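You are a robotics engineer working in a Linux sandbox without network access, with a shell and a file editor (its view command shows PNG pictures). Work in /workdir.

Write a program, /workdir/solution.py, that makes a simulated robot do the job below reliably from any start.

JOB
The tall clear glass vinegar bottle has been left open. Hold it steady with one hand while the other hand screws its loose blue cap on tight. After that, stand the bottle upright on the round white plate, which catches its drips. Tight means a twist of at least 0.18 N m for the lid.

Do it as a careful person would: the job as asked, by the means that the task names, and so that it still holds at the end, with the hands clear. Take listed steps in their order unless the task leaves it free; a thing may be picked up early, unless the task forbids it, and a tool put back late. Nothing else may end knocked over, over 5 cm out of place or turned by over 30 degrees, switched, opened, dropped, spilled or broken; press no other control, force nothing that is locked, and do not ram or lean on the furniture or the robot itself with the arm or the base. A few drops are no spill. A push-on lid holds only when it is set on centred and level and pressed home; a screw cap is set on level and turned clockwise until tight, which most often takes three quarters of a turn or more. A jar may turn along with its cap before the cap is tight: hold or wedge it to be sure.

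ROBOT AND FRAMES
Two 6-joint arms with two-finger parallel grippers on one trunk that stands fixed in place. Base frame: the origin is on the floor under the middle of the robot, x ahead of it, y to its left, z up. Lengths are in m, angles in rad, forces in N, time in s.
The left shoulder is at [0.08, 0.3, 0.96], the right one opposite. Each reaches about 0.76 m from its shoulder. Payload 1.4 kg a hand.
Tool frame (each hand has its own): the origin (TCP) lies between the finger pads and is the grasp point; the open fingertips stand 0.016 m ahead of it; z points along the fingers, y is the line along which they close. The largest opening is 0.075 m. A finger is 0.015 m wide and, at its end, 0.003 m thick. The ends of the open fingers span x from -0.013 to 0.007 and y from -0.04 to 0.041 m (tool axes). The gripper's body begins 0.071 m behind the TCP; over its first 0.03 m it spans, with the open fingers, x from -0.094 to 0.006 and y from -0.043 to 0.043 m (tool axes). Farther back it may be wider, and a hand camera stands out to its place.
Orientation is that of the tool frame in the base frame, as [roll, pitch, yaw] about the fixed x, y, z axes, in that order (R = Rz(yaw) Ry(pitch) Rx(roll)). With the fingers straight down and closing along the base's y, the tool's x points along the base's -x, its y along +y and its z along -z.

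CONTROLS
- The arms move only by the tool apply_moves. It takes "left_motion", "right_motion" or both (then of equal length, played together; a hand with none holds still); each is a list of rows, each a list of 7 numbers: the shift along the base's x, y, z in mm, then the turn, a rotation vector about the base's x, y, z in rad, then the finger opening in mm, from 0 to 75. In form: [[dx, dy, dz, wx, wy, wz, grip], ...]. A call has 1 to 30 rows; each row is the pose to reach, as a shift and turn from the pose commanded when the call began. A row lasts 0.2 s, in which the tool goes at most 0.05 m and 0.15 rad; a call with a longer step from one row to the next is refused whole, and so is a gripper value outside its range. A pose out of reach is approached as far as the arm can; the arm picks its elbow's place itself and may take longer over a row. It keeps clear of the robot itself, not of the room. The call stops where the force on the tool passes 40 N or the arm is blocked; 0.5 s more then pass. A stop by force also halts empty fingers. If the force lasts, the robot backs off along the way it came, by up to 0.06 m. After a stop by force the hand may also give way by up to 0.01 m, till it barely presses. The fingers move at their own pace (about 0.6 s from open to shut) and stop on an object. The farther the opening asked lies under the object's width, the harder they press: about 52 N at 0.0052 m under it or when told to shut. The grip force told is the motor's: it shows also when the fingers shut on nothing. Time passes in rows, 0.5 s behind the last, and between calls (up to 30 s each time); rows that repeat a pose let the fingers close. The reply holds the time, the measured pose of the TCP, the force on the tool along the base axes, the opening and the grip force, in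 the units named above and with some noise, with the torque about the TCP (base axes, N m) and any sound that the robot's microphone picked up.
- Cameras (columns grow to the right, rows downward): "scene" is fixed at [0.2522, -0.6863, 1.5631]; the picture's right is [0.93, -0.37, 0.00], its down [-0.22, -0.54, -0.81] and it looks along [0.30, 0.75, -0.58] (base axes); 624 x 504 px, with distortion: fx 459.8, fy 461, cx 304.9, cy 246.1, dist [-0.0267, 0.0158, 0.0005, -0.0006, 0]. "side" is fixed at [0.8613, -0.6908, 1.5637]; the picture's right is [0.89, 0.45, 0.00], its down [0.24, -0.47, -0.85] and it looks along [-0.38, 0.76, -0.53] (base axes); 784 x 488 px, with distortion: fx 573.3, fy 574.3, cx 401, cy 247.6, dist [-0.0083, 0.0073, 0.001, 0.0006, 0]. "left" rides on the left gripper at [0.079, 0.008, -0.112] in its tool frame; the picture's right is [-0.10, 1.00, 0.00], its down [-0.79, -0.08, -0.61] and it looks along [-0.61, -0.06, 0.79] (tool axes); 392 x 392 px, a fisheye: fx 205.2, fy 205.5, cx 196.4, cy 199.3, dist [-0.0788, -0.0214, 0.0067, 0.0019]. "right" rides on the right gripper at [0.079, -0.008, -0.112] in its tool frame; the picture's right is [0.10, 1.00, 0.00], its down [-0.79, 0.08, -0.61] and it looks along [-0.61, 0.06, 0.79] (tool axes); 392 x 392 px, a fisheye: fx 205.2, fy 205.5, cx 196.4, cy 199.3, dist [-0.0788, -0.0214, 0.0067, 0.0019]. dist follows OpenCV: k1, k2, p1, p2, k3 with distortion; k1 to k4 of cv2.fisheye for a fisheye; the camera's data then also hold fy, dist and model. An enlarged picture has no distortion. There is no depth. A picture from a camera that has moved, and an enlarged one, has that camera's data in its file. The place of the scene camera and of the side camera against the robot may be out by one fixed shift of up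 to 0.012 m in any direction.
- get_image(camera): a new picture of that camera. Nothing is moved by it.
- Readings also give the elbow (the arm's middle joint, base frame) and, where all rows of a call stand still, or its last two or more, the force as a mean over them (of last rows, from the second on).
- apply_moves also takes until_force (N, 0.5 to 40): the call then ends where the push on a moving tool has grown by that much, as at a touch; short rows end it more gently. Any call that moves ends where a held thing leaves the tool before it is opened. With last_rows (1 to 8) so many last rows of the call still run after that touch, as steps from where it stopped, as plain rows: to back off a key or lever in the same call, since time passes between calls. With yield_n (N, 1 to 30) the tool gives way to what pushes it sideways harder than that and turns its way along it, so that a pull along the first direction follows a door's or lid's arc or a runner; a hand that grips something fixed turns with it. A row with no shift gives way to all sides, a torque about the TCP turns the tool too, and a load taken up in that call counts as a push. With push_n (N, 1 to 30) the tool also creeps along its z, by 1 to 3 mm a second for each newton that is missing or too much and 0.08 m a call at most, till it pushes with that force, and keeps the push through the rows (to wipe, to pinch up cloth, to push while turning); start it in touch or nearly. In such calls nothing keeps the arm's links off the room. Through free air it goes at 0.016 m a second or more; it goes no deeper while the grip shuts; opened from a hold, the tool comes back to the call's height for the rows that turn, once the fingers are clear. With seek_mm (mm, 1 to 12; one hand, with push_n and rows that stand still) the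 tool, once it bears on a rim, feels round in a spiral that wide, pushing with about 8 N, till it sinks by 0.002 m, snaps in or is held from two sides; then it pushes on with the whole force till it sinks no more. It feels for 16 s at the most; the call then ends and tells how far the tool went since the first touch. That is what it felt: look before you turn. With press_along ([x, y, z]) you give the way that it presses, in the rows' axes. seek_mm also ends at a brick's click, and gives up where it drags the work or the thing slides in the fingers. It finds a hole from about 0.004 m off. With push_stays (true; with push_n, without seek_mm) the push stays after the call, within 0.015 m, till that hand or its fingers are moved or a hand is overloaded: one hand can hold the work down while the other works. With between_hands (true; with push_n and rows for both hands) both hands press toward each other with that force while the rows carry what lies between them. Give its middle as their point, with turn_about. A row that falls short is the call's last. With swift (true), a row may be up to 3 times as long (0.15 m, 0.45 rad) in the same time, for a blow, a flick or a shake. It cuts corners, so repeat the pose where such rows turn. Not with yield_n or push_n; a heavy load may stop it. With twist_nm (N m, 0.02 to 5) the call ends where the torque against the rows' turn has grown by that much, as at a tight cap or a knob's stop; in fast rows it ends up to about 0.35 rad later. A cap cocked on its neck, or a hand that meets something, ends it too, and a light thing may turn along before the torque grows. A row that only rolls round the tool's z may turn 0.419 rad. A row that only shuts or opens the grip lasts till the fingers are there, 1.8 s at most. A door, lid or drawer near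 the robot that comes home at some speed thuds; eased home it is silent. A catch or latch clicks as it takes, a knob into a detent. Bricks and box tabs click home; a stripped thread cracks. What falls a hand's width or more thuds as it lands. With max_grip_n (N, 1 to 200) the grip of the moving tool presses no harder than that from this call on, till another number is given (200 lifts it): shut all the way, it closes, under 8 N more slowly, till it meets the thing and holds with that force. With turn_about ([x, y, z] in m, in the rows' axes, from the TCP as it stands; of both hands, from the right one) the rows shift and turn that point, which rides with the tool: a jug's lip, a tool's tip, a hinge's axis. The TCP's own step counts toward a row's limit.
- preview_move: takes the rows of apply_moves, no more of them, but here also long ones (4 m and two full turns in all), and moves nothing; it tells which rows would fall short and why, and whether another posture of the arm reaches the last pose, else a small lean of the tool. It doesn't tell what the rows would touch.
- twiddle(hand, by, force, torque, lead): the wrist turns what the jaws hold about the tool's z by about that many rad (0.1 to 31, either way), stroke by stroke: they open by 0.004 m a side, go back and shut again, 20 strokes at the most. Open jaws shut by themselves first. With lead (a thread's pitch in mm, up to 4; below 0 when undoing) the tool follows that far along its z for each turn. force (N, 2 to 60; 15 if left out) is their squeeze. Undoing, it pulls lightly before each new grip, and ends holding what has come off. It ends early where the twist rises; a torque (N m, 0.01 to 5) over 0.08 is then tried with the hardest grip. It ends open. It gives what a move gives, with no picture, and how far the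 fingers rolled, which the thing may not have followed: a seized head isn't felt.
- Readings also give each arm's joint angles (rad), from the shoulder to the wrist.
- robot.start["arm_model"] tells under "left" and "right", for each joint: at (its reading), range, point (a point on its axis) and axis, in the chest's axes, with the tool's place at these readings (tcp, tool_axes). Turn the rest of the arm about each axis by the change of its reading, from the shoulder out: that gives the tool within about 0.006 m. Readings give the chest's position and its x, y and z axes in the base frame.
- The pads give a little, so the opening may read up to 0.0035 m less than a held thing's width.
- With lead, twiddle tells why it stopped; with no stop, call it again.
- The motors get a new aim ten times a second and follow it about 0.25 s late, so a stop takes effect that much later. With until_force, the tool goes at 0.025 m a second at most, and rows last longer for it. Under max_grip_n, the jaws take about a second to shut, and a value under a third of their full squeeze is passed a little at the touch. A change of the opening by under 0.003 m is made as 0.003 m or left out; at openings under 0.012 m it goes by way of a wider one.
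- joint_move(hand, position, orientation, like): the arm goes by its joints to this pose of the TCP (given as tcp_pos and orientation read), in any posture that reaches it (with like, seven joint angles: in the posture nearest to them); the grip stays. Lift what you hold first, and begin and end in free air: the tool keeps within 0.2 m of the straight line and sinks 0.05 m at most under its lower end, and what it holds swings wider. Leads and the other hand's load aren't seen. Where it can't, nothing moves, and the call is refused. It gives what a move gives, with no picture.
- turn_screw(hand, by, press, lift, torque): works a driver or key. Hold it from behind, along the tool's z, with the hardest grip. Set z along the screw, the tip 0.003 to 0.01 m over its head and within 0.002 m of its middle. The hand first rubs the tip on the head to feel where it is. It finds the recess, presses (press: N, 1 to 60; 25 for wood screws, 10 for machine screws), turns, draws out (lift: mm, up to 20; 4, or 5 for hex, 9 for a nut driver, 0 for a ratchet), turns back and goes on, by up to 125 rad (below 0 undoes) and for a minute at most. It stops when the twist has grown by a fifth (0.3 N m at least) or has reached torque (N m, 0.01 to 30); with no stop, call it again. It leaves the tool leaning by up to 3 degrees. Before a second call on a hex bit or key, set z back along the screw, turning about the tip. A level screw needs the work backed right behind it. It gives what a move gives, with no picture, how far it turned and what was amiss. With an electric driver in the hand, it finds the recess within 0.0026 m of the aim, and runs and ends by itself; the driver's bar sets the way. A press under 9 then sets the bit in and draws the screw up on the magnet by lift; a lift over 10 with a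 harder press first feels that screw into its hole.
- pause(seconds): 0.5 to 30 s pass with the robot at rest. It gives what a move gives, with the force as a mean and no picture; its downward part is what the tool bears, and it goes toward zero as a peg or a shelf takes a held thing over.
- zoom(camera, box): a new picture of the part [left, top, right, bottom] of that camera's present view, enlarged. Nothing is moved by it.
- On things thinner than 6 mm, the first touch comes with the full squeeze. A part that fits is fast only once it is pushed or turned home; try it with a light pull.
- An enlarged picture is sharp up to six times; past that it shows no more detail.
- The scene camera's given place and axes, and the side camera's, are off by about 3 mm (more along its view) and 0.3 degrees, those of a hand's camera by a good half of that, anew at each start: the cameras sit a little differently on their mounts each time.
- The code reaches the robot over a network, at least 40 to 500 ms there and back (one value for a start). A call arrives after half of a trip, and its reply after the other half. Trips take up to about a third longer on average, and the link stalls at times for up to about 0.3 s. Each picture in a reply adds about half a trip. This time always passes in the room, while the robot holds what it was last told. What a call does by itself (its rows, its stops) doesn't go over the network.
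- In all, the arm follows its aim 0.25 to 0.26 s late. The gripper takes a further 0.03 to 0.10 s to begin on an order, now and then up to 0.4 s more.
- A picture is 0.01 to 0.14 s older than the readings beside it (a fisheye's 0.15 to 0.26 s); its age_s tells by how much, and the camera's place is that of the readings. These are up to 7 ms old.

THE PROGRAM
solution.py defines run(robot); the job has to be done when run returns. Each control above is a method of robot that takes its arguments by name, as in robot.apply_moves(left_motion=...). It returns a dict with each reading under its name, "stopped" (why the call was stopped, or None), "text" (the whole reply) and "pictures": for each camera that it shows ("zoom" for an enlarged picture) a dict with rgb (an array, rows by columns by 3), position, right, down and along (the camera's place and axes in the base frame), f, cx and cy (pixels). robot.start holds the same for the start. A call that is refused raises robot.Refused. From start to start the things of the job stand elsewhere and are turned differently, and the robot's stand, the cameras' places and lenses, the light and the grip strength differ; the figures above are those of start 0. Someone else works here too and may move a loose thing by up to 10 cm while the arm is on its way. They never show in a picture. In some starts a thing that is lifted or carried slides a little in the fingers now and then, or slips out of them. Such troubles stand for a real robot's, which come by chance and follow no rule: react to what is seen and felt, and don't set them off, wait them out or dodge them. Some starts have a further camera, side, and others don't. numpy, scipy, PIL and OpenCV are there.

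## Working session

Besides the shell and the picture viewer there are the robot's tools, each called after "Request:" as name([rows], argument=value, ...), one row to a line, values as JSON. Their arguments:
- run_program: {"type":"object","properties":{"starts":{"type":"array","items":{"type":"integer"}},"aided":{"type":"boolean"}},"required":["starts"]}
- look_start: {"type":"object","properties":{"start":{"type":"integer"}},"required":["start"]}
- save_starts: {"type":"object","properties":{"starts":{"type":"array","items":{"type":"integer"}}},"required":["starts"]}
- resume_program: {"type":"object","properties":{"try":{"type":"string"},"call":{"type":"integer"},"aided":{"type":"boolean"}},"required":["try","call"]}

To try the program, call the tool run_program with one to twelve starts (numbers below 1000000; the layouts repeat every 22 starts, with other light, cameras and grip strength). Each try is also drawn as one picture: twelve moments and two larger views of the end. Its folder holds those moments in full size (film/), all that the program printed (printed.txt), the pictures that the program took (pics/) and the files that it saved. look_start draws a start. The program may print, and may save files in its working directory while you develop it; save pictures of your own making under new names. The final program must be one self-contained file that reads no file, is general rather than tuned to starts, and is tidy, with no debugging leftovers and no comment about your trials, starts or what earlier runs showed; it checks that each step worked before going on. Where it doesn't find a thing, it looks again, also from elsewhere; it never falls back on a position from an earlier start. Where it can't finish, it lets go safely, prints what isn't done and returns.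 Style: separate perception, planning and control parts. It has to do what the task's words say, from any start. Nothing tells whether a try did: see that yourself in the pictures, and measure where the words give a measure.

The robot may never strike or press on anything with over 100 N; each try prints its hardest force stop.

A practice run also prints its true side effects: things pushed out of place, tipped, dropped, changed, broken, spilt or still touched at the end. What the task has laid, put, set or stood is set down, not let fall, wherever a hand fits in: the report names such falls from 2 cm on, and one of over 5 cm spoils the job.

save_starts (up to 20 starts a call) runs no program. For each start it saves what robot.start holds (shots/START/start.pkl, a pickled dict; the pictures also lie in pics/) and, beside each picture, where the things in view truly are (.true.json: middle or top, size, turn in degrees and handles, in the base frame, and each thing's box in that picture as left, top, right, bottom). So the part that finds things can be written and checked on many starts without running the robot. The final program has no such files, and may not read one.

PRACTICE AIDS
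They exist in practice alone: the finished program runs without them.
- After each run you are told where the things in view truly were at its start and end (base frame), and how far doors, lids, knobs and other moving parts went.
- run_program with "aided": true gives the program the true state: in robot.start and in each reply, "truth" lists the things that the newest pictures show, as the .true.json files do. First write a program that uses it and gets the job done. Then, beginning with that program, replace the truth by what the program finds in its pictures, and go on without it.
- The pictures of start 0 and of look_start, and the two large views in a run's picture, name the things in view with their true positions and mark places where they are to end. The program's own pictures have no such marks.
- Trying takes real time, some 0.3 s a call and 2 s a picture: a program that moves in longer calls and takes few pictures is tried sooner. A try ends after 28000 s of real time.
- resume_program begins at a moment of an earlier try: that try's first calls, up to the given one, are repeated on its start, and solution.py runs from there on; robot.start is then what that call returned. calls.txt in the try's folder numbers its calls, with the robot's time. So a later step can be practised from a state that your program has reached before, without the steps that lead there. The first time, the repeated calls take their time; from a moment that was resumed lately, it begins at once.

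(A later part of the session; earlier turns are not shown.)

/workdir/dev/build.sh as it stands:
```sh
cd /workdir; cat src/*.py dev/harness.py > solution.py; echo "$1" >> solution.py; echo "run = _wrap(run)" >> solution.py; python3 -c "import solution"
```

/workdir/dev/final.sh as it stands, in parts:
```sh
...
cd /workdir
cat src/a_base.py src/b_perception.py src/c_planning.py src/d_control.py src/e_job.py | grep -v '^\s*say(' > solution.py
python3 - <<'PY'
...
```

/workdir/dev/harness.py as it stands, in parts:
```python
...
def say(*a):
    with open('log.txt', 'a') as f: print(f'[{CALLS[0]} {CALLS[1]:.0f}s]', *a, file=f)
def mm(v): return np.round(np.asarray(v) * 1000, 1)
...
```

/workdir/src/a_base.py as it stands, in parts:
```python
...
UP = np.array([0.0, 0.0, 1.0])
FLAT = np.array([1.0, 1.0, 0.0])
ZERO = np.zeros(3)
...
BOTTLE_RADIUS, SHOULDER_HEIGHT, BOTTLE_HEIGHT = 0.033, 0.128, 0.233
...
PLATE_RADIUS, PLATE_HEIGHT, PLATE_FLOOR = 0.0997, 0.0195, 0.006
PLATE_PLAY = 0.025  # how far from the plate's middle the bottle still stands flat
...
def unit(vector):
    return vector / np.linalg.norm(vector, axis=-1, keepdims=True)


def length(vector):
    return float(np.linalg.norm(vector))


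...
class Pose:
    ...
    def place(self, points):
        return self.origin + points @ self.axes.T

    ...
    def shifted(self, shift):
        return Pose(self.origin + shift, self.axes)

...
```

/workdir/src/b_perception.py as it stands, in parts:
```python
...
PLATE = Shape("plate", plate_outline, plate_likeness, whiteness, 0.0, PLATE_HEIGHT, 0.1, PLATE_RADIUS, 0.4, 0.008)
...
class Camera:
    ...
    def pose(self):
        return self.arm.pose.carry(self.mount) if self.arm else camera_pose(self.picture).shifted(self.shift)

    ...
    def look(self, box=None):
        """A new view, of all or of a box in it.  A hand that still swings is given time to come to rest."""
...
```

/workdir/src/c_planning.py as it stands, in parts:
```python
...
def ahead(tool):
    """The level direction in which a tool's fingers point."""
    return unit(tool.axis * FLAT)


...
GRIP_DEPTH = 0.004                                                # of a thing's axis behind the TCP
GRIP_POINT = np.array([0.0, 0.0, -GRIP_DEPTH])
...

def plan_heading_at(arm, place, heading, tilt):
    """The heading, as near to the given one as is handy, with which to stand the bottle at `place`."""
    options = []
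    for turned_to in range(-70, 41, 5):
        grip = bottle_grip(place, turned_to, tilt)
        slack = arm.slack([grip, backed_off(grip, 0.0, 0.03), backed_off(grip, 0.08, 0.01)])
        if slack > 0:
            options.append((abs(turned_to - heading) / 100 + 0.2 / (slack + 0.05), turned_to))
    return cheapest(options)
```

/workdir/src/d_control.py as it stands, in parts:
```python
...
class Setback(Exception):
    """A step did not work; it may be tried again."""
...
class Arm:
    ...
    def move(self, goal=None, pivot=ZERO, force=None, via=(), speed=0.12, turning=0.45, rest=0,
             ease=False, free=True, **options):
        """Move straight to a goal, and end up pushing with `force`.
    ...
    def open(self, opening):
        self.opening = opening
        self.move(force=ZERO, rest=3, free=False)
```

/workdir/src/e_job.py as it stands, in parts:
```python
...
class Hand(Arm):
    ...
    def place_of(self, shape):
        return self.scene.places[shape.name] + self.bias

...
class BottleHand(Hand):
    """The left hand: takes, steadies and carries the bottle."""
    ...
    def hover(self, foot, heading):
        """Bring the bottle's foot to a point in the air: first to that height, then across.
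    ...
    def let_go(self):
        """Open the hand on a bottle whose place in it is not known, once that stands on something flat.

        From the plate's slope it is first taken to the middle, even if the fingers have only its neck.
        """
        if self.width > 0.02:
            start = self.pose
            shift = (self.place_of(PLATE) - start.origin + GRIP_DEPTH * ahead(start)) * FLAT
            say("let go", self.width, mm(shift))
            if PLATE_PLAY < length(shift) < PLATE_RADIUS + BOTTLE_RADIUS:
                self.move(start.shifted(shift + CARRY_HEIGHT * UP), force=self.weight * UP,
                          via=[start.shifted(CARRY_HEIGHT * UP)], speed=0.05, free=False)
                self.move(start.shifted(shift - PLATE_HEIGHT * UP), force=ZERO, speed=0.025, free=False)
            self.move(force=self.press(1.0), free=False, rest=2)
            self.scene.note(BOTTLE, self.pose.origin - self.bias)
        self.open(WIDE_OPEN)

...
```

View /workdir/runs/039_start247/film.png

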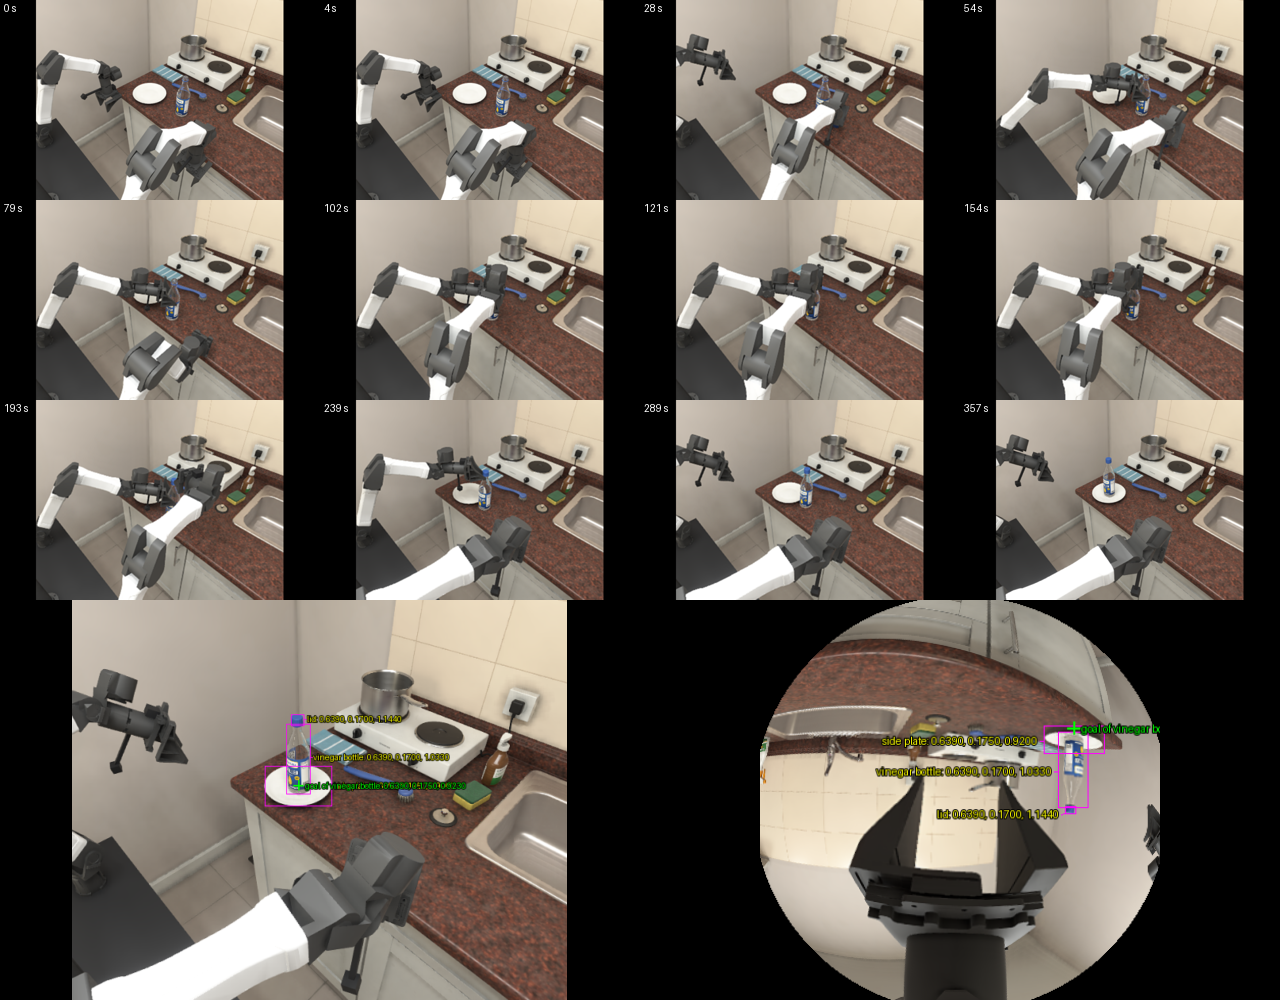

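View /workdir/runs/039_start243/film.png

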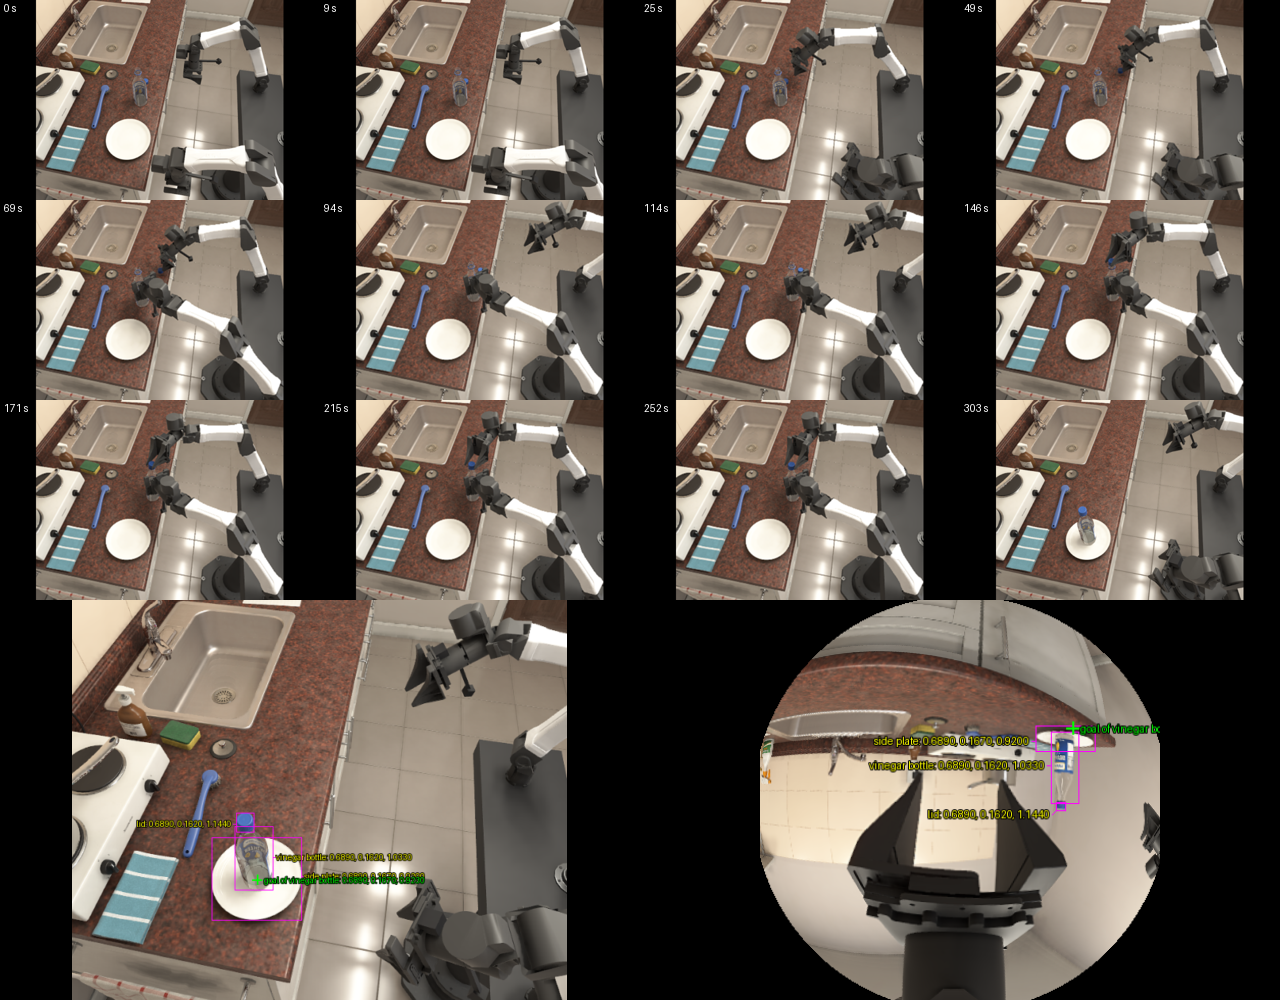

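```bash
cd /workdir && cp solution.py dev/final_040.py; grep -n "joint_move" runs/039_start247/calls.txt runs/039_start243/calls.txt
```

```text
runs/039_start247/calls.txt:167:167 201.2 s joint_move
runs/039_start247/calls.txt:201:201 238.6 s joint_move
runs/039_start247/calls.txt:205:205 245.6 s joint_move
runs/039_start247/calls.txt:238:238 277.3 s joint_move
runs/039_start247/calls.txt:269:269 308.8 s joint_move
runs/039_start243/calls.txt:65:65 70.0 s joint_move
runs/039_start243/calls.txt:73:73 81.2 s joint_move
runs/039_start243/calls.txt:83:83 94.7 s joint_move
runs/039_start243/calls.txt:87:87 101.1 s joint_move
runs/039_start243/calls.txt:208:208 275.7 s joint_move
```

```bash
cd /workdir && sed -n 196,216p runs/039_start247/calls.txt; ls runs/039_start247/pics | grep png | awk -F_ '$1>=215 && $1<=265' | tr '\n' ' '; ls runs/039_start247/film; sh dev/build.sh
```

```text
196 231.6 s zoom
197 231.8 s get_image
198 234.5 s apply_moves
199 234.6 s get_image
200 237.8 s apply_moves
201 238.6 s joint_move
202 240.2 s apply_moves
203 241.4 s apply_moves
204 244.8 s apply_moves
205 245.6 s joint_move
206 247.2 s apply_moves
207 248.4 s apply_moves
208 250.0 s apply_moves
209 252.8 s apply_moves
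210 255.8 s apply_moves
211 256.0 s zoom
212 256.2 s zoom
213 256.4 s zoom
214 256.5 s zoom
215 256.7 s zoom
216 257.0 s zoom
218_left.png 220_left.png 222_left.png 223_zoom.png 224_zoom.png 225_zoom.png 226_left.png 228_left.png 242_zoom.png 243_zoom.png 244_zoom.png 245_zoom.png 246_zoom.png 247_zoom.png 248_zoom.png 249_scene.png 250_zoom.png 252_left.png 254_left.png 256_left.png 259_left.png 261_left.png 264_left.png 265_zoom.png 00_0s.png
01_4s.png
02_28s.png
03_54s.png
04_79s.png
05_102s.png
06_121s.png
07_154s.png
08_193s.png
09_239s.png
10_289s.png
11_357s.png
```

Request:
run_program(starts=[247,243], aided=true)

```text
start 247: the program ran to its end; ended at 223 s after 188 calls; force stops 0; side effects: none; picture: runs/041_start247/film.png
truly, at the start (base frame, m): vinegar bottle middle [0.655, -0.065, 1.026], turned -96.0 degrees; side plate middle [0.637, 0.167, 0.92], turned -167.0 degrees; lid middle [0.64, -0.18, 0.919], turned -90.0 degrees
truly, at the end (base frame, m): vinegar bottle middle [0.639, 0.163, 1.033], turned -94.0 degrees; side plate middle [0.637, 0.167, 0.92], turned -167.0 degrees; lid middle [0.639, 0.163, 1.144], turned 61.0 degrees
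truly, parts that move: right hot plate heat dial turns from 210 (shut) to 0 (open) degrees: 210 at the start, 210 to 210 on the way, 210 at the end; left hot plate heat dial turns from 210 (shut) to 0 (open) degrees: 210 at the start, 210 to 210 on the way, 210 at the end
Done: the cap resisted a twist of 0.58 N m; the bottle stands on the plate.

start 243: the program ran to its end; ended at 256 s after 188 calls; force stops 0; side effects: none; picture: runs/041_start243/film.png
truly, at the start (base frame, m): vinegar bottle middle [0.685, -0.051, 1.026], turned 15.0 degrees; side plate middle [0.689, 0.167, 0.92], turned 27.0 degrees; lid middle [0.69, -0.18, 0.919], turned -90.0 degrees
truly, at the end (base frame, m): vinegar bottle middle [0.685, 0.166, 1.033], turned 11.0 degrees; side plate middle [0.689, 0.167, 0.92], turned 27.0 degrees; lid middle [0.685, 0.166, 1.144], turned 42.0 degrees
truly, parts that move: right hot plate heat dial turns from 210 (shut) to 0 (open) degrees: 210 at the start, 210 to 210 on the way, 210 at the end; left hot plate heat dial turns from 210 (shut) to 0 (open) degrees: 210 at the start, 210 to 210 on the way, 210 at the end
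Done: the cap resisted a twist of 0.38 N m; the bottle stands on the plate.
```

```bash
cd /workdir && cat > solution.py <<'EOF'
def run(robot):
    s = robot.start
    print({k: s.get(k) for k in ('clock', 'left_tcp_pos', 'left_gripper_width', 'left_gripper_force', 'stopped')})
    for cam in ('scene', 'left'):
        r = robot.get_image(camera=cam)
        for t in r.get('truth', []):
            if t['name'] in ('vinegar bottle', 'side plate'):
                print(cam, t['name'], t['centre'], t.get('tilt'), t.get('foot_top_z'))
EOF
```

```text
(no output)
```

Request:
resume_program(try="039_start247", call=200, aided=true)

```text
start 247: the program ran to its end; ended at 238 s after 2 calls; force stops 0; side effects: vinegar is still touched; picture: runs/042_start247/film.png
truly, at the start (base frame, m): vinegar bottle middle [0.655, -0.065, 1.026], turned -96.0 degrees; side plate middle [0.637, 0.167, 0.92], turned -167.0 degrees; lid middle [0.64, -0.18, 0.919], turned -90.0 degrees
truly, at the end (base frame, m): vinegar bottle middle [0.622, 0.029, 1.027], turned -95.0 degrees; side plate middle [0.637, 0.167, 0.92], turned -167.0 degrees; lid middle [0.62, 0.027, 1.138], turned 62.0 degrees; dish brush middle [0.825, 0.02, 0.93], turned -86.0 degrees; sink plug middle [0.84, -0.2, 0.924], turned -90.0 degrees; right hot plate heat dial middle [0.958, -0.01, 0.953], turned to 210.0 degrees (shut 210.0, open 0.0); dish cloth middle [0.887, 0.255, 0.916], its own corners [[0.832, 0.154, 0.913], [0.836, 0.154, 0.919], [0.838, 0.354, 0.919], [0.834, 0.354, 0.913]], 52% lying open; left hot plate heat dial middle [0.958, 0.22, 0.953], turned to 210.0 degrees (shut 210.0, open 0.0)
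truly, parts that move: right hot plate heat dial turns from 210 (shut) to 0 (open) degrees: 210 at the start, 210 to 210 on the way, 210 at the end; left hot plate heat dial turns from 210 (shut) to 0 (open) degrees: 210 at the start, 210 to 210 on the way, 210 at the end
{'clock': 237.8, 'left_tcp_pos': [0.6186, 0.039, 1.1075], 'left_gripper_width': 0.0255, 'left_gripper_force': 52.1, 'stopped': 'stopped in row 10 (left hand): the held thing left the tool; the commanded pose is now the measured one'}
scene vinegar bottle [0.622, 0.029, 1.027] 2 [0.909, 1.145]
scene side plate [0.637, 0.167, 0.92] 0 [0.91, 0.93]
left vinegar bottle [0.622, 0.029, 1.027] 2 [0.909, 1.145]
left side plate [0.637, 0.167, 0.92] 0 [0.91, 0.93]
```

Request:
resume_program(try="039_start247", call=203, aided=true)

```text
start 247: the program ran to its end; ended at 242 s after 2 calls; force stops 0; side effects: vinegar is still touched; picture: runs/043_start247/film.png
truly, at the start (base frame, m): vinegar bottle middle [0.655, -0.065, 1.026], turned -96.0 degrees; side plate middle [0.637, 0.167, 0.92], turned -167.0 degrees; lid middle [0.64, -0.18, 0.919], turned -90.0 degrees
truly, at the end (base frame, m): vinegar bottle middle [0.622, 0.029, 1.027], turned -95.0 degrees; side plate middle [0.637, 0.167, 0.92], turned -167.0 degrees; lid middle [0.62, 0.027, 1.138], turned 62.0 degrees; dish brush middle [0.825, 0.02, 0.93], turned -86.0 degrees; sink plug middle [0.84, -0.2, 0.924], turned -90.0 degrees; right hot plate heat dial middle [0.958, -0.01, 0.953], turned to 210.0 degrees (shut 210.0, open 0.0); dish cloth middle [0.887, 0.255, 0.916], its own corners [[0.832, 0.154, 0.913], [0.836, 0.154, 0.919], [0.838, 0.354, 0.919], [0.834, 0.354, 0.913]], 52% lying open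; left hot plate heat dial middle [0.958, 0.22, 0.953], turned to 210.0 degrees (shut 210.0, open 0.0)
truly, parts that move: right hot plate heat dial turns from 210 (shut) to 0 (open) degrees: 210 at the start, 210 to 210 on the way, 210 at the end; left hot plate heat dial turns from 210 (shut) to 0 (open) degrees: 210 at the start, 210 to 210 on the way, 210 at the end
{'clock': 241.4, 'left_tcp_pos': [0.6183, 0.0384, 1.1076], 'left_gripper_width': 0.0255, 'left_gripper_force': 52.0, 'stopped': None}
scene vinegar bottle [0.622, 0.029, 1.027] 2 [0.909, 1.145]
scene side plate [0.637, 0.167, 0.92] 0 [0.91, 0.93]
left vinegar bottle [0.622, 0.029, 1.027] 2 [0.909, 1.145]
left side plate [0.637, 0.167, 0.92] 0 [0.91, 0.93]
```

Request:
resume_program(try="039_start247", call=205, aided=true)

```text
start 247: the program ran to its end; ended at 247 s after 2 calls; force stops 0; side effects: plate was pushed out of place; vinegar is still touched; vinegar/cap is still touched; picture: runs/044_start247/film.png
truly, at the start (base frame, m): vinegar bottle middle [0.655, -0.065, 1.026], turned -96.0 degrees; side plate middle [0.637, 0.167, 0.92], turned -167.0 degrees; lid middle [0.64, -0.18, 0.919], turned -90.0 degrees
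truly, at the end (base frame, m): vinegar bottle middle [0.639, 0.068, 1.028], turned -98.0 degrees; side plate middle [0.643, 0.25, 0.92], turned -160.0 degrees; lid middle [0.637, 0.075, 1.139], turned 59.0 degrees; dish brush middle [0.825, 0.02, 0.93], turned -86.0 degrees; dish cloth middle [0.887, 0.255, 0.916], its own corners [[0.832, 0.154, 0.913], [0.836, 0.154, 0.919], [0.838, 0.354, 0.919], [0.834, 0.354, 0.913]], 52% lying open; right hot plate heat dial middle [0.958, -0.01, 0.953], turned to 210.0 degrees (shut 210.0, open 0.0); left hot plate heat dial middle [0.958, 0.22, 0.953], turned to 210.0 degrees (shut 210.0, open 0.0); sink plug middle [0.84, -0.2, 0.924], turned -90.0 degrees
truly, parts that move: right hot plate heat dial turns from 210 (shut) to 0 (open) degrees: 210 at the start, 210 to 210 on the way, 210 at the end; left hot plate heat dial turns from 210 (shut) to 0 (open) degrees: 210 at the start, 210 to 210 on the way, 210 at the end
{'clock': 246.5, 'left_tcp_pos': [0.6338, 0.0896, 1.1176], 'left_gripper_width': 0.0285, 'left_gripper_force': 52.7, 'stopped': None}
scene vinegar bottle [0.639, 0.068, 1.028] 4 [0.909, 1.147]
scene side plate [0.643, 0.25, 0.92] 0 [0.91, 0.93]
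left vinegar bottle [0.639, 0.068, 1.028] 4 [0.909, 1.147]
left side plate [0.643, 0.25, 0.92] 0 [0.91, 0.93]
```

```bash
cd /workdir && python3 - <<'EOF'
def edit(p, pairs):
    s=open(p).read()
    for a,b in pairs:
        assert s.count(a)==1, a
        s=s.replace(a,b)
    open(p,'w').write(s)
edit('src/c_planning.py', [('''def plan_heading_at(''','''def plan_way_off_rim(foot, plate):
    """The shift that takes a bottle downhill from the plate's rim, to its middle or to the counter, or None."""
    offset, beside = (foot - plate) * FLAT, PLATE_RADIUS + BOTTLE_RADIUS + 0.01
    if not PLATE_PLAY < length(offset) < beside:
        return None
    return -offset if length(offset) < PLATE_RADIUS - 0.005 else (beside + 0.015) * unit(offset) - offset


def plan_heading_at(''')])
edit('src/e_job.py', [('''        From the plate's slope it is first taken to the middle, even if the fingers have only its neck.
''','''        It is first taken off the plate's rim, even if the fingers have only its neck.
'''),
('''            shift = (self.place_of(PLATE) - start.origin + GRIP_DEPTH * ahead(start)) * FLAT
            say("let go", self.width, mm(shift))
            if PLATE_PLAY < length(shift) < PLATE_RADIUS + BOTTLE_RADIUS:
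''','''            shift = plan_way_off_rim(start.place(GRIP_POINT), self.place_of(PLATE))
            say("let go", self.width, mm(length((start.place(GRIP_POINT) - self.place_of(PLATE)) * FLAT)), shift)
            if shift is not None:
''')])
EOF
cat > dev/slip.py <<'EOF'

# ---- staged drop over the plate's rim ----
_carry = BottleHand.carry
STAGED = []
def peek(hand, tag):
    hand.scene.cameras[0].look(); hand.camera.look()
    b, p = TRUTH['vinegar bottle'], TRUTH['side plate']
    say('PEEK', tag, 'd', mm(np.hypot(*(np.array(b['centre'][:2]) - p['centre'][:2]))), 'tilt', b.get('tilt'), b['foot_top_z'], 'plate', p['centre'], p.get('tilt'), 'width', hand.width, 'tcp', hand.pose.origin)
def carry(self, place, heading):
    if STAGED or length((place - self.place_of(PLATE)) * FLAT) > 0.02:
        return _carry(self, place, heading)
    d = DISTANCES[int(self.link.robot.start['right_tcp_pos'][0] * 1e4 + self.link.robot.start['left_tcp_pos'][1] * 1e4) % len(DISTANCES)]
    STAGED.append(d)
    spot = place + d * unit((self.held_foot - place) * FLAT)
    start = self.held_foot * FLAT + self.floor * UP
    try:
        self.hover(start + 0.0345 * UP, self.heading)
        self.hover(spot + 0.0345 * UP, self.heading)
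    except Setback:
        STAGED.clear(); raise
    peek(self, f'before {d}')
    up = self.pose.shifted(0.03 * UP)
    for k in range(3):
        try:
            self.move(up, rest=6, free=False, max_grip_n=1, speed=0.05)
        except Setback as e: say(e)
        if self.width < 0.04: break
        up = self.pose.shifted(0.025 * UP)
    try: self.move(rest=6, free=False, max_grip_n=200, force=ZERO)
    except Setback as e: say(e)
    peek(self, 'dropped')
    raise Setback('staged drop')
BottleHand.carry = carry
_open = BottleHand.open
def open_(self, opening):
    if STAGED: peek(self, 'pre-open')
    _open(self, opening)
    if STAGED: peek(self, 'opened')
BottleHand.open = open_
EOF
sh dev/build.sh "DISTANCES=[0.05, 0.07, 0.085, 0.1, 0.112, 0.125, 0.138]
$(cat dev/slip.py)"
```

```text
(no output)
```

Request:
run_program(starts=[100,101,102,103,105,108,109,111,112,113,114,120], aided=true)

```text
start 100: the program ran to its end; ended at 269 s after 232 calls; force stops 0; side effects: none; picture: runs/045_start100/film.png
truly, at the start (base frame, m): vinegar bottle middle [0.629, -0.02, 1.026], turned -119.0 degrees; side plate middle [0.645, 0.31, 0.92], turned -106.0 degrees; lid middle [0.64, -0.13, 0.919], turned -90.0 degrees; pan cupboard door middle [0.565, 0.129, 0.51], turned to 0.0 degrees (shut 0.0, open 108.0)
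truly, at the end (base frame, m): vinegar bottle middle [0.642, 0.302, 1.033], turned -111.0 degrees; side plate middle [0.645, 0.31, 0.92], turned -106.0 degrees; lid middle [0.642, 0.302, 1.144], turned 67.0 degrees
truly, parts that move: pan cupboard door turns from 0 (shut) to 108 (open) degrees: 0 at the start, 0 to 0 on the way, 0 at the end; right hot plate heat dial turns from 210 (shut) to 0 (open) degrees: 210 at the start, 210 to 210 on the way, 210 at the end; left hot plate heat dial turns from 210 (shut) to 0 (open) degrees: 210 at the start, 210 to 210 on the way, 210 at the end
Setback: the left hand stopped in row 10 (left hand): the held thing left the tool; the commanded pose is now the measured one.
Setback: staged drop.
Done: the cap resisted a twist of 0.45 N m; the bottle stands on the plate.

start 101: the program ran to its end; ended at 215 s after 191 calls; force stops 0; side effects: none; picture: runs/045_start101/film.png
truly, at the start (base frame, m): vinegar bottle middle [0.596, -0.078, 1.026], turned -115.0 degrees; side plate middle [0.57, 0.206, 0.92], turned -74.0 degrees; lid middle [0.59, -0.23, 0.919], turned -90.0 degrees; sink plug middle [0.79, -0.25, 0.924], turned -90.0 degrees; tea towel middle [0.781, 0.37, 0.697], its own corners [[0.626, 0.359, 0.583], [0.921, 0.359, 0.576], [0.928, 0.379, 0.593], [0.634, 0.379, 0.588]], 6% lying open
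truly, at the end (base frame, m): vinegar bottle middle [0.571, 0.198, 1.033], turned -106.0 degrees; side plate middle [0.57, 0.206, 0.92], turned -74.0 degrees; lid middle [0.571, 0.198, 1.144], turned 65.0 degrees
truly, parts that move: right hot plate heat dial turns from 210 (shut) to 0 (open) degrees: 210 at the start, 210 to 210 on the way, 210 at the end; left hot plate heat dial turns from 210 (shut) to 0 (open) degrees: 210 at the start, 210 to 210 on the way, 210 at the end
Setback: staged drop.
Done: the cap resisted a twist of 0.58 N m; the bottle stands on the plate.

start 102: the program ran to its end; ended at 204 s after 188 calls; force stops 0; side effects: none; picture: runs/045_start102/film.png
truly, at the start (base frame, m): vinegar bottle middle [0.51, -0.033, 1.026], turned -167.0 degrees; side plate middle [0.578, 0.192, 0.92], turned -80.0 degrees; lid middle [0.59, -0.13, 0.919], turned -90.0 degrees; sink plug middle [0.79, -0.15, 0.924], turned -90.0 degrees; pan cupboard door middle [0.515, 0.129, 0.51], turned to 0.0 degrees (shut 0.0, open 108.0); dish cloth middle [0.837, 0.305, 0.916], its own corners [[0.782, 0.204, 0.913], [0.786, 0.204, 0.919], [0.788, 0.404, 0.919], [0.784, 0.404, 0.913]], 52% lying open
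truly, at the end (base frame, m): vinegar bottle middle [0.567, 0.189, 1.033], turned -162.0 degrees; side plate middle [0.578, 0.192, 0.92], turned -81.0 degrees; lid middle [0.567, 0.189, 1.144], turned 71.0 degrees
truly, parts that move: pan cupboard door turns from 0 (shut) to 108 (open) degrees: 0 at the start, 0 to 0 on the way, 0 at the end; right hot plate heat dial turns from 210 (shut) to 0 (open) degrees: 210 at the start, 210 to 210 on the way, 210 at the end; left hot plate heat dial turns from 210 (shut) to 0 (open) degrees: 210 at the start, 210 to 210 on the way, 210 at the end
Setback: staged drop.
Done: the cap resisted a twist of 0.59 N m; the bottle stands on the plate.

start 103: the program ran to its end; ended at 365 s after 241 calls; force stops 0; side effects: none; picture: runs/045_start103/film.png
truly, at the start (base frame, m): vinegar bottle middle [0.681, -0.096, 1.026], turned -156.0 degrees; side plate middle [0.621, 0.22, 0.92], turned -146.0 degrees; lid middle [0.64, -0.18, 0.919], turned -90.0 degrees
truly, at the end (base frame, m): vinegar bottle middle [0.611, 0.206, 1.033], turned -168.0 degrees; side plate middle [0.621, 0.22, 0.92], turned -146.0 degrees; lid middle [0.611, 0.206, 1.144], turned 56.0 degrees
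truly, parts that move: right hot plate heat dial turns from 210 (shut) to 0 (open) degrees: 210 at the start, 210 to 210 on the way, 210 at the end; left hot plate heat dial turns from 210 (shut) to 0 (open) degrees: 210 at the start, 210 to 210 on the way, 210 at the end; soap dispenser pump slides from 0 (shut) to 13 (open) mm: -0 at the start, -0 to -0 on the way, -0 at the end
Setback: the left hand stopped in row 10 (left hand): the held thing left the tool; the commanded pose is now the measured one.
Setback: staged drop.
Done: the cap resisted a twist of 0.65 N m; the bottle stands on the plate.

start 105: the program ran to its end; ended at 317 s after 196 calls; force stops 0; side effects: none; picture: runs/045_start105/film.png
truly, at the start (base frame, m): vinegar bottle middle [0.734, 0.002, 1.026], turned -153.0 degrees; side plate middle [0.626, 0.25, 0.92], turned 55.0 degrees; lid middle [0.64, -0.18, 0.919], turned -90.0 degrees
truly, at the end (base frame, m): vinegar bottle middle [0.626, 0.249, 1.033], turned 173.0 degrees; side plate middle [0.626, 0.25, 0.92], turned 55.0 degrees; lid middle [0.626, 0.249, 1.144], turned 51.0 degrees
truly, parts that move: right hot plate heat dial turns from 210 (shut) to 0 (open) degrees: 210 at the start, 210 to 210 on the way, 210 at the end; left hot plate heat dial turns from 210 (shut) to 0 (open) degrees: 210 at the start, 210 to 210 on the way, 210 at the end; soap dispenser pump slides from 0 (shut) to 13 (open) mm: -0 at the start, -0 to -0 on the way, -0 at the end
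Setback: staged drop.
Done: the cap resisted a twist of 0.68 N m; the bottle stands on the plate.

start 108: the program ran to its end; ended at 222 s after 180 calls; force stops 0; side effects: none; picture: runs/045_start108/film.png
truly, at the start (base frame, m): vinegar bottle middle [0.602, -0.077, 1.026], turned -101.0 degrees; side plate middle [0.588, 0.129, 0.92], turned -24.0 degrees; lid middle [0.59, -0.23, 0.919], turned -90.0 degrees; sink plug middle [0.79, -0.25, 0.924], turned -90.0 degrees; tea towel middle [0.781, 0.37, 0.697], its own corners [[0.626, 0.359, 0.583], [0.921, 0.359, 0.576], [0.928, 0.379, 0.593], [0.634, 0.379, 0.588]], 6% lying open; dish brush middle [0.775, -0.03, 0.93], turned -86.0 degrees
truly, at the end (base frame, m): vinegar bottle middle [0.586, 0.124, 1.033], turned -100.0 degrees; side plate middle [0.588, 0.129, 0.92], turned -24.0 degrees; lid middle [0.586, 0.124, 1.144], turned 59.0 degrees
truly, parts that move: right hot plate heat dial turns from 210 (shut) to 0 (open) degrees: 210 at the start, 210 to 210 on the way, 210 at the end; left hot plate heat dial turns from 210 (shut) to 0 (open) degrees: 210 at the start, 210 to 210 on the way, 210 at the end
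Setback: staged drop.
Done: the cap resisted a twist of 0.40 N m; the bottle stands on the plate.

start 109: the program ran to its end; ended at 247 s after 221 calls; force stops 0; side effects: none; picture: runs/045_start109/film.png
truly, at the start (base frame, m): vinegar bottle middle [0.628, -0.092, 1.026], turned -161.0 degrees; side plate middle [0.688, 0.252, 0.92], turned -104.0 degrees; lid middle [0.69, -0.18, 0.919], turned -90.0 degrees
truly, at the end (base frame, m): vinegar bottle middle [0.689, 0.245, 1.033], turned -154.0 degrees; side plate middle [0.688, 0.252, 0.92], turned -104.0 degrees; lid middle [0.689, 0.245, 1.144], turned 50.0 degrees
truly, parts that move: right hot plate heat dial turns from 210 (shut) to 0 (open) degrees: 210 at the start, 210 to 210 on the way, 210 at the end; left hot plate heat dial turns from 210 (shut) to 0 (open) degrees: 210 at the start, 210 to 210 on the way, 210 at the end
Setback: the left hand stopped in row 7 (left hand): the held thing left the tool; the commanded pose is now the measured one.
Setback: staged drop.
Done: the cap resisted a twist of 0.49 N m; the bottle stands on the plate.

start 111: the program ran to its end; ended at 309 s after 239 calls; force stops 0; side effects: none; picture: runs/045_start111/film.png
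truly, at the start (base frame, m): vinegar bottle middle [0.685, -0.051, 1.026], turned 15.0 degrees; side plate middle [0.689, 0.167, 0.92], turned 27.0 degrees; lid middle [0.69, -0.18, 0.919], turned -90.0 degrees
truly, at the end (base frame, m): vinegar bottle middle [0.694, 0.163, 1.033], turned 6.0 degrees; side plate middle [0.686, 0.17, 0.92], turned 33.0 degrees; lid middle [0.694, 0.163, 1.144], turned 53.0 degrees
truly, parts that move: right hot plate heat dial turns from 210 (shut) to 0 (open) degrees: 210 at the start, 210 to 210 on the way, 210 at the end; left hot plate heat dial turns from 210 (shut) to 0 (open) degrees: 210 at the start, 210 to 210 on the way, 210 at the end
Setback: the left hand stopped in row 5 (left hand): the held thing left the tool; the commanded pose is now the measured one.
Setback: staged drop.
Done: the cap resisted a twist of 0.39 N m; the bottle stands on the plate.

start 112: the program ran to its end; ended at 267 s after 187 calls; force stops 0; side effects: none; picture: runs/045_start112/film.png
truly, at the start (base frame, m): vinegar bottle middle [0.572, -0.11, 1.026], turned 64.0 degrees; side plate middle [0.631, 0.134, 0.92], turned -40.0 degrees; lid middle [0.64, -0.23, 0.919], turned -90.0 degrees; sink plug middle [0.84, -0.25, 0.924], turned -90.0 degrees
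truly, at the end (base frame, m): vinegar bottle middle [0.624, 0.144, 1.033], turned 59.0 degrees; side plate middle [0.631, 0.134, 0.92], turned -40.0 degrees; lid middle [0.624, 0.144, 1.144], turned 60.0 degrees
truly, parts that move: right hot plate heat dial turns from 210 (shut) to 0 (open) degrees: 210 at the start, 210 to 210 on the way, 210 at the end; left hot plate heat dial turns from 210 (shut) to 0 (open) degrees: 210 at the start, 210 to 210 on the way, 210 at the end
Setback: staged drop.
Done: the cap resisted a twist of 0.61 N m; the bottle stands on the plate.

start 113: the program ran to its end; ended at 251 s after 203 calls; force stops 0; side effects: none; picture: runs/045_start113/film.png
truly, at the start (base frame, m): vinegar bottle middle [0.598, -0.043, 1.026], turned -158.0 degrees; side plate middle [0.658, 0.151, 0.92], turned 168.0 degrees; lid middle [0.64, -0.18, 0.919], turned -90.0 degrees
truly, at the end (base frame, m): vinegar bottle middle [0.654, 0.147, 1.033], turned -157.0 degrees; side plate middle [0.658, 0.151, 0.92], turned 168.0 degrees; lid middle [0.654, 0.147, 1.144], turned 53.0 degrees
truly, parts that move: right hot plate heat dial turns from 210 (shut) to 0 (open) degrees: 210 at the start, 210 to 210 on the way, 210 at the end; left hot plate heat dial turns from 210 (shut) to 0 (open) degrees: 210 at the start, 210 to 210 on the way, 210 at the end
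Setback: staged drop.
Done: the cap resisted a twist of 0.54 N m; the bottle stands on the plate.

start 114: the program ran to its end; ended at 249 s after 191 calls; force stops 0; side effects: none; picture: runs/045_start114/film.png
truly, at the start (base frame, m): vinegar bottle middle [0.613, -0.085, 1.026], turned 76.0 degrees; side plate middle [0.631, 0.21, 0.92], turned 40.0 degrees; lid middle [0.64, -0.23, 0.919], turned -90.0 degrees; sink plug middle [0.84, -0.25, 0.924], turned -90.0 degrees
truly, at the end (base frame, m): vinegar bottle middle [0.632, 0.201, 1.033], turned 81.0 degrees; side plate middle [0.631, 0.21, 0.92], turned 40.0 degrees; lid middle [0.632, 0.201, 1.144], turned 57.0 degrees
truly, parts that move: right hot plate heat dial turns from 210 (shut) to 0 (open) degrees: 210 at the start, 210 to 210 on the way, 210 at the end; left hot plate heat dial turns from 210 (shut) to 0 (open) degrees: 210 at the start, 210 to 210 on the way, 210 at the end
Setback: staged drop.
Done: the cap resisted a twist of 0.81 N m; the bottle stands on the plate.

start 120: the program ran to its end; ended at 213 s after 194 calls; force stops 0; side effects: none; picture: runs/045_start120/film.png
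truly, at the start (base frame, m): vinegar bottle middle [0.544, 0.077, 1.026], turned 63.0 degrees; side plate middle [0.575, 0.285, 0.92], turned -127.0 degrees; lid middle [0.59, -0.13, 0.919], turned -90.0 degrees; sink plug middle [0.79, -0.15, 0.924], turned -90.0 degrees; pan cupboard door middle [0.515, 0.129, 0.51], turned to 0.0 degrees (shut 0.0, open 108.0); dish cloth middle [0.837, 0.305, 0.916], its own corners [[0.782, 0.204, 0.913], [0.786, 0.204, 0.919], [0.788, 0.404, 0.919], [0.784, 0.404, 0.913]], 52% lying open
truly, at the end (base frame, m): vinegar bottle middle [0.573, 0.279, 1.033], turned 82.0 degrees; side plate middle [0.575, 0.285, 0.92], turned -127.0 degrees; lid middle [0.573, 0.279, 1.144], turned 79.0 degrees
truly, parts that move: pan cupboard door turns from 0 (shut) to 108 (open) degrees: 0 at the start, 0 to 0 on the way, 0 at the end; right hot plate heat dial turns from 210 (shut) to 0 (open) degrees: 210 at the start, 210 to 210 on the way, 210 at the end; left hot plate heat dial turns from 210 (shut) to 0 (open) degrees: 210 at the start, 210 to 210 on the way, 210 at the end
Setback: staged drop.
Done: the cap resisted a twist of 0.65 N m; the bottle stands on the plate.
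```

```bash
cd /workdir && sh dev/final.sh && wc -l solution.py && ls runs | tail -20
```

```text
undefined set()
lines 1866 longest 120
<function run at 0x7fdbf4c33ec0>
1866 solution.py
040_start845590
040_start90417
040_start993102
041_start243
041_start247
042_start247
043_start247
044_start247
045_start100
045_start101
045_start102
045_start103
045_start105
045_start108
045_start109
045_start111
045_start112
045_start113
045_start114
045_start120
```

```bash
cd /workdir && grep -h PEEK runs/045_*/log.txt 2>/dev/null | head -30; ls dev src
```

```text
[201 236s] PEEK before 0.138 d 145.5 tilt 1 [0.945, 1.18] plate [0.645, 0.31, 0.92] 0 width 0.0634 tcp [0.6362 0.1629 1.0689]
[207 247s] PEEK dropped d 142.7 tilt 4 [0.998, 1.237] plate [0.645, 0.31, 0.92] 0 width 0.0634 tcp [0.6349 0.1641 1.1238]
[223 260s] PEEK pre-open d 6.7 tilt 1 [0.916, 1.15] plate [0.645, 0.31, 0.92] 0 width 0.0634 tcp [0.6547 0.3015 1.0377]
[226 262s] PEEK opened d 7.6 tilt 0 [0.916, 1.15] plate [0.645, 0.31, 0.92] 0 width 0.075 tcp [0.6548 0.3021 1.0377]
[156 178s] PEEK before 0.112 d 118.5 tilt 1 [0.949, 1.183] plate [0.57, 0.206, 0.92] 0 width 0.0648 tcp [0.5903 0.0901 1.0727]
[162 192s] PEEK dropped d 115.4 tilt 4 [1.012, 1.251] plate [0.57, 0.206, 0.92] 0 width 0.0648 tcp [0.5894 0.0925 1.1373]
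[183 207s] PEEK pre-open d 7.1 tilt 1 [0.916, 1.15] plate [0.57, 0.206, 0.92] 0 width 0.0648 tcp [0.5793 0.1985 1.0362]
[186 210s] PEEK opened d 8.1 tilt 0 [0.916, 1.149] plate [0.57, 0.206, 0.92] 0 width 0.0747 tcp [0.5796 0.1997 1.0367]
[160 174s] PEEK before 0.05 d 50.9 tilt 1 [0.946, 1.181] plate [0.578, 0.192, 0.92] 0 width 0.0647 tcp [0.5674 0.1347 1.066 ]
[166 185s] PEEK dropped d 51.4 tilt 5 [1.013, 1.252] plate [0.578, 0.192, 0.92] 0 width 0.065 tcp [0.5619 0.1366 1.1347]
[180 196s] PEEK pre-open d 11.2 tilt 1 [0.916, 1.15] plate [0.578, 0.192, 0.92] 0 width 0.065 tcp [0.5729 0.1793 1.034 ]
[183 198s] PEEK opened d 11.4 tilt 0 [0.916, 1.149] plate [0.578, 0.192, 0.92] 0 width 0.075 tcp [0.5733 0.1799 1.0342]
[205 312s] PEEK before 0.125 d 127.3 tilt 1 [0.945, 1.18] plate [0.621, 0.22, 0.92] 0 width 0.0647 tcp [0.6181 0.0917 1.0668]
[211 328s] PEEK dropped d 126.2 tilt 5 [1.001, 1.24] plate [0.621, 0.22, 0.92] 0 width 0.0647 tcp [0.619  0.0926 1.1233]
[233 352s] PEEK pre-open d 13.0 tilt 2 [0.915, 1.152] plate [0.621, 0.22, 0.92] 0 width 0.0647 tcp [0.6184 0.2059 1.0337]
[236 356s] PEEK opened d 17.2 tilt 0 [0.916, 1.149] plate [0.621, 0.22, 0.92] 0 width 0.0749 tcp [0.6183 0.2055 1.0337]
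[176 283s] PEEK before 0.05 d 55.1 tilt 2 [0.952, 1.187] plate [0.626, 0.25, 0.92] 0 width 0.0644 tcp [0.6302 0.1887 1.0687]
[181 292s] PEEK dropped d 44.4 tilt 9 [0.913, 1.157] plate [0.626, 0.25, 0.92] 0 width 0.0272 tcp [0.6317 0.1892 1.1412]
[188 304s] PEEK pre-open d 19.2 tilt 9 [0.913, 1.157] plate [0.626, 0.25, 0.92] 0 width 0.0264 tcp [0.629  0.235  1.1399]
[191 308s] PEEK opened d 1.4 tilt 1 [0.916, 1.15] plate [0.626, 0.25, 0.92] 0 width 0.075 tcp [0.6296 0.2358 1.1356]
[149 185s] PEEK before 0.05 d 54.0 tilt 1 [0.946, 1.18] plate [0.588, 0.129, 0.92] 0 width 0.0642 tcp [0.6063 0.0716 1.0661]
[155 198s] PEEK dropped d 51.0 tilt 7 [0.999, 1.238] plate [0.588, 0.129, 0.92] 0 width 0.0641 tcp [0.6073 0.0745 1.1215]
[171 211s] PEEK pre-open d 4.0 tilt 1 [0.916, 1.15] plate [0.588, 0.129, 0.92] 0 width 0.0641 tcp [0.6044 0.1216 1.0347]
[174 214s] PEEK opened d 5.4 tilt 0 [0.916, 1.149] plate [0.588, 0.129, 0.92] 0 width 0.075 tcp [0.6042 0.1212 1.0348]
[191 215s] PEEK before 0.07 d 76.3 tilt 1 [0.949, 1.183] plate [0.688, 0.252, 0.92] 0 width 0.0636 tcp [0.6703 0.1849 1.0704]
[197 227s] PEEK dropped d 74.5 tilt 4 [1.006, 1.243] plate [0.688, 0.252, 0.92] 0 width 0.0635 tcp [0.6699 0.1862 1.1284]
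[213 238s] PEEK pre-open d 4.0 tilt 1 [0.916, 1.151] plate [0.688, 0.252, 0.92] 0 width 0.0635 tcp [0.6832 0.2536 1.0348]
[216 240s] PEEK opened d 7.1 tilt 0 [0.916, 1.149] plate [0.688, 0.252, 0.92] 0 width 0.0745 tcp [0.6829 0.2547 1.0341]
[204 264s] PEEK before 0.112 d 108.0 tilt 4 [0.922, 1.16] plate [0.689, 0.165, 0.927] 8 width 0.0643 tcp [0.6475 0.0587 1.0443]
[210 276s] PEEK dropped d 108.2 tilt 12 [0.926, 1.169] plate [0.69, 0.167, 0.92] 0 width 0.0642 tcp [0.6298 0.0668 1.0497]
dev:
arm.py
build.sh
c1.py
c2.py
c3.py
c4.py
c5.py
c6.py
c7.py
c8.py
data.py
e1.py
e2.py
e3.py
e4.py
e5.py
e6.py
e7.py
e8.py
e_job_draft.py
exp_block.py
faults.py
final.sh
final_035.py
final_040.py
fitx.py
harness.py
kin.py
load.py
m.png
mont.py
perc.py
r1.py
r2.py
r3.py
r4.py
r5.py
r6.py
sheet.py
sheet0.png
sheet12.png
sheet24.png
show.py
slip.py
spots.py
sum.py
survey.py
t0.py
t1.py
t2.py
t3.py
t_221.py
t_89.py
t_bias.py
t_conf.py
t_elb.py
t_elb2.py
t_far.py
t_hover.py
t_plate.py
t_rel.py
xlib.py
z.png

src:
a_base.py
b_perception.py
c_planning.py
d_control.py
e_job.py
```

```bash
cd /workdir && grep -nE "truth|PEEK|say\(|open\(|pickle|imwrite|savez|start [0-9]|trial|earlier run|debug|TODO" solution.py; diff <(cat dev/final_040.py) solution.py | head -150
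```

```text
1179:    def open(self, opening):
1389:        self.open(WIDE_OPEN)
1432:        self.open(WIDE_OPEN)
1523:        self.open(CAP_OPEN)
1629:        self.open(STROKE_OPEN)
1695:            self.open(CAP_OPEN)
912a913,920
> def plan_way_off_rim(foot, plate):
>     """The shift that takes a bottle downhill from the plate's rim, to its middle or to the counter, or None."""
>     offset, beside = (foot - plate) * FLAT, PLATE_RADIUS + BOTTLE_RADIUS + 0.01
>     if not PLATE_PLAY < length(offset) < beside:
>         return None
>     return -offset if length(offset) < PLATE_RADIUS - 0.005 else (beside + 0.015) * unit(offset) - offset
> 
> 
1413c1421
<         From the plate's slope it is first taken to the middle, even if the fingers have only its neck.
---
>         It is first taken off the plate's rim, even if the fingers have only its neck.
1417,1418c1425,1426
<             shift = (self.place_of(PLATE) - start.origin + GRIP_DEPTH * ahead(start)) * FLAT
<             if PLATE_PLAY < length(shift) < PLATE_RADIUS + BOTTLE_RADIUS:
---
>             shift = plan_way_off_rim(start.place(GRIP_POINT), self.place_of(PLATE))
>             if shift is not None:
```

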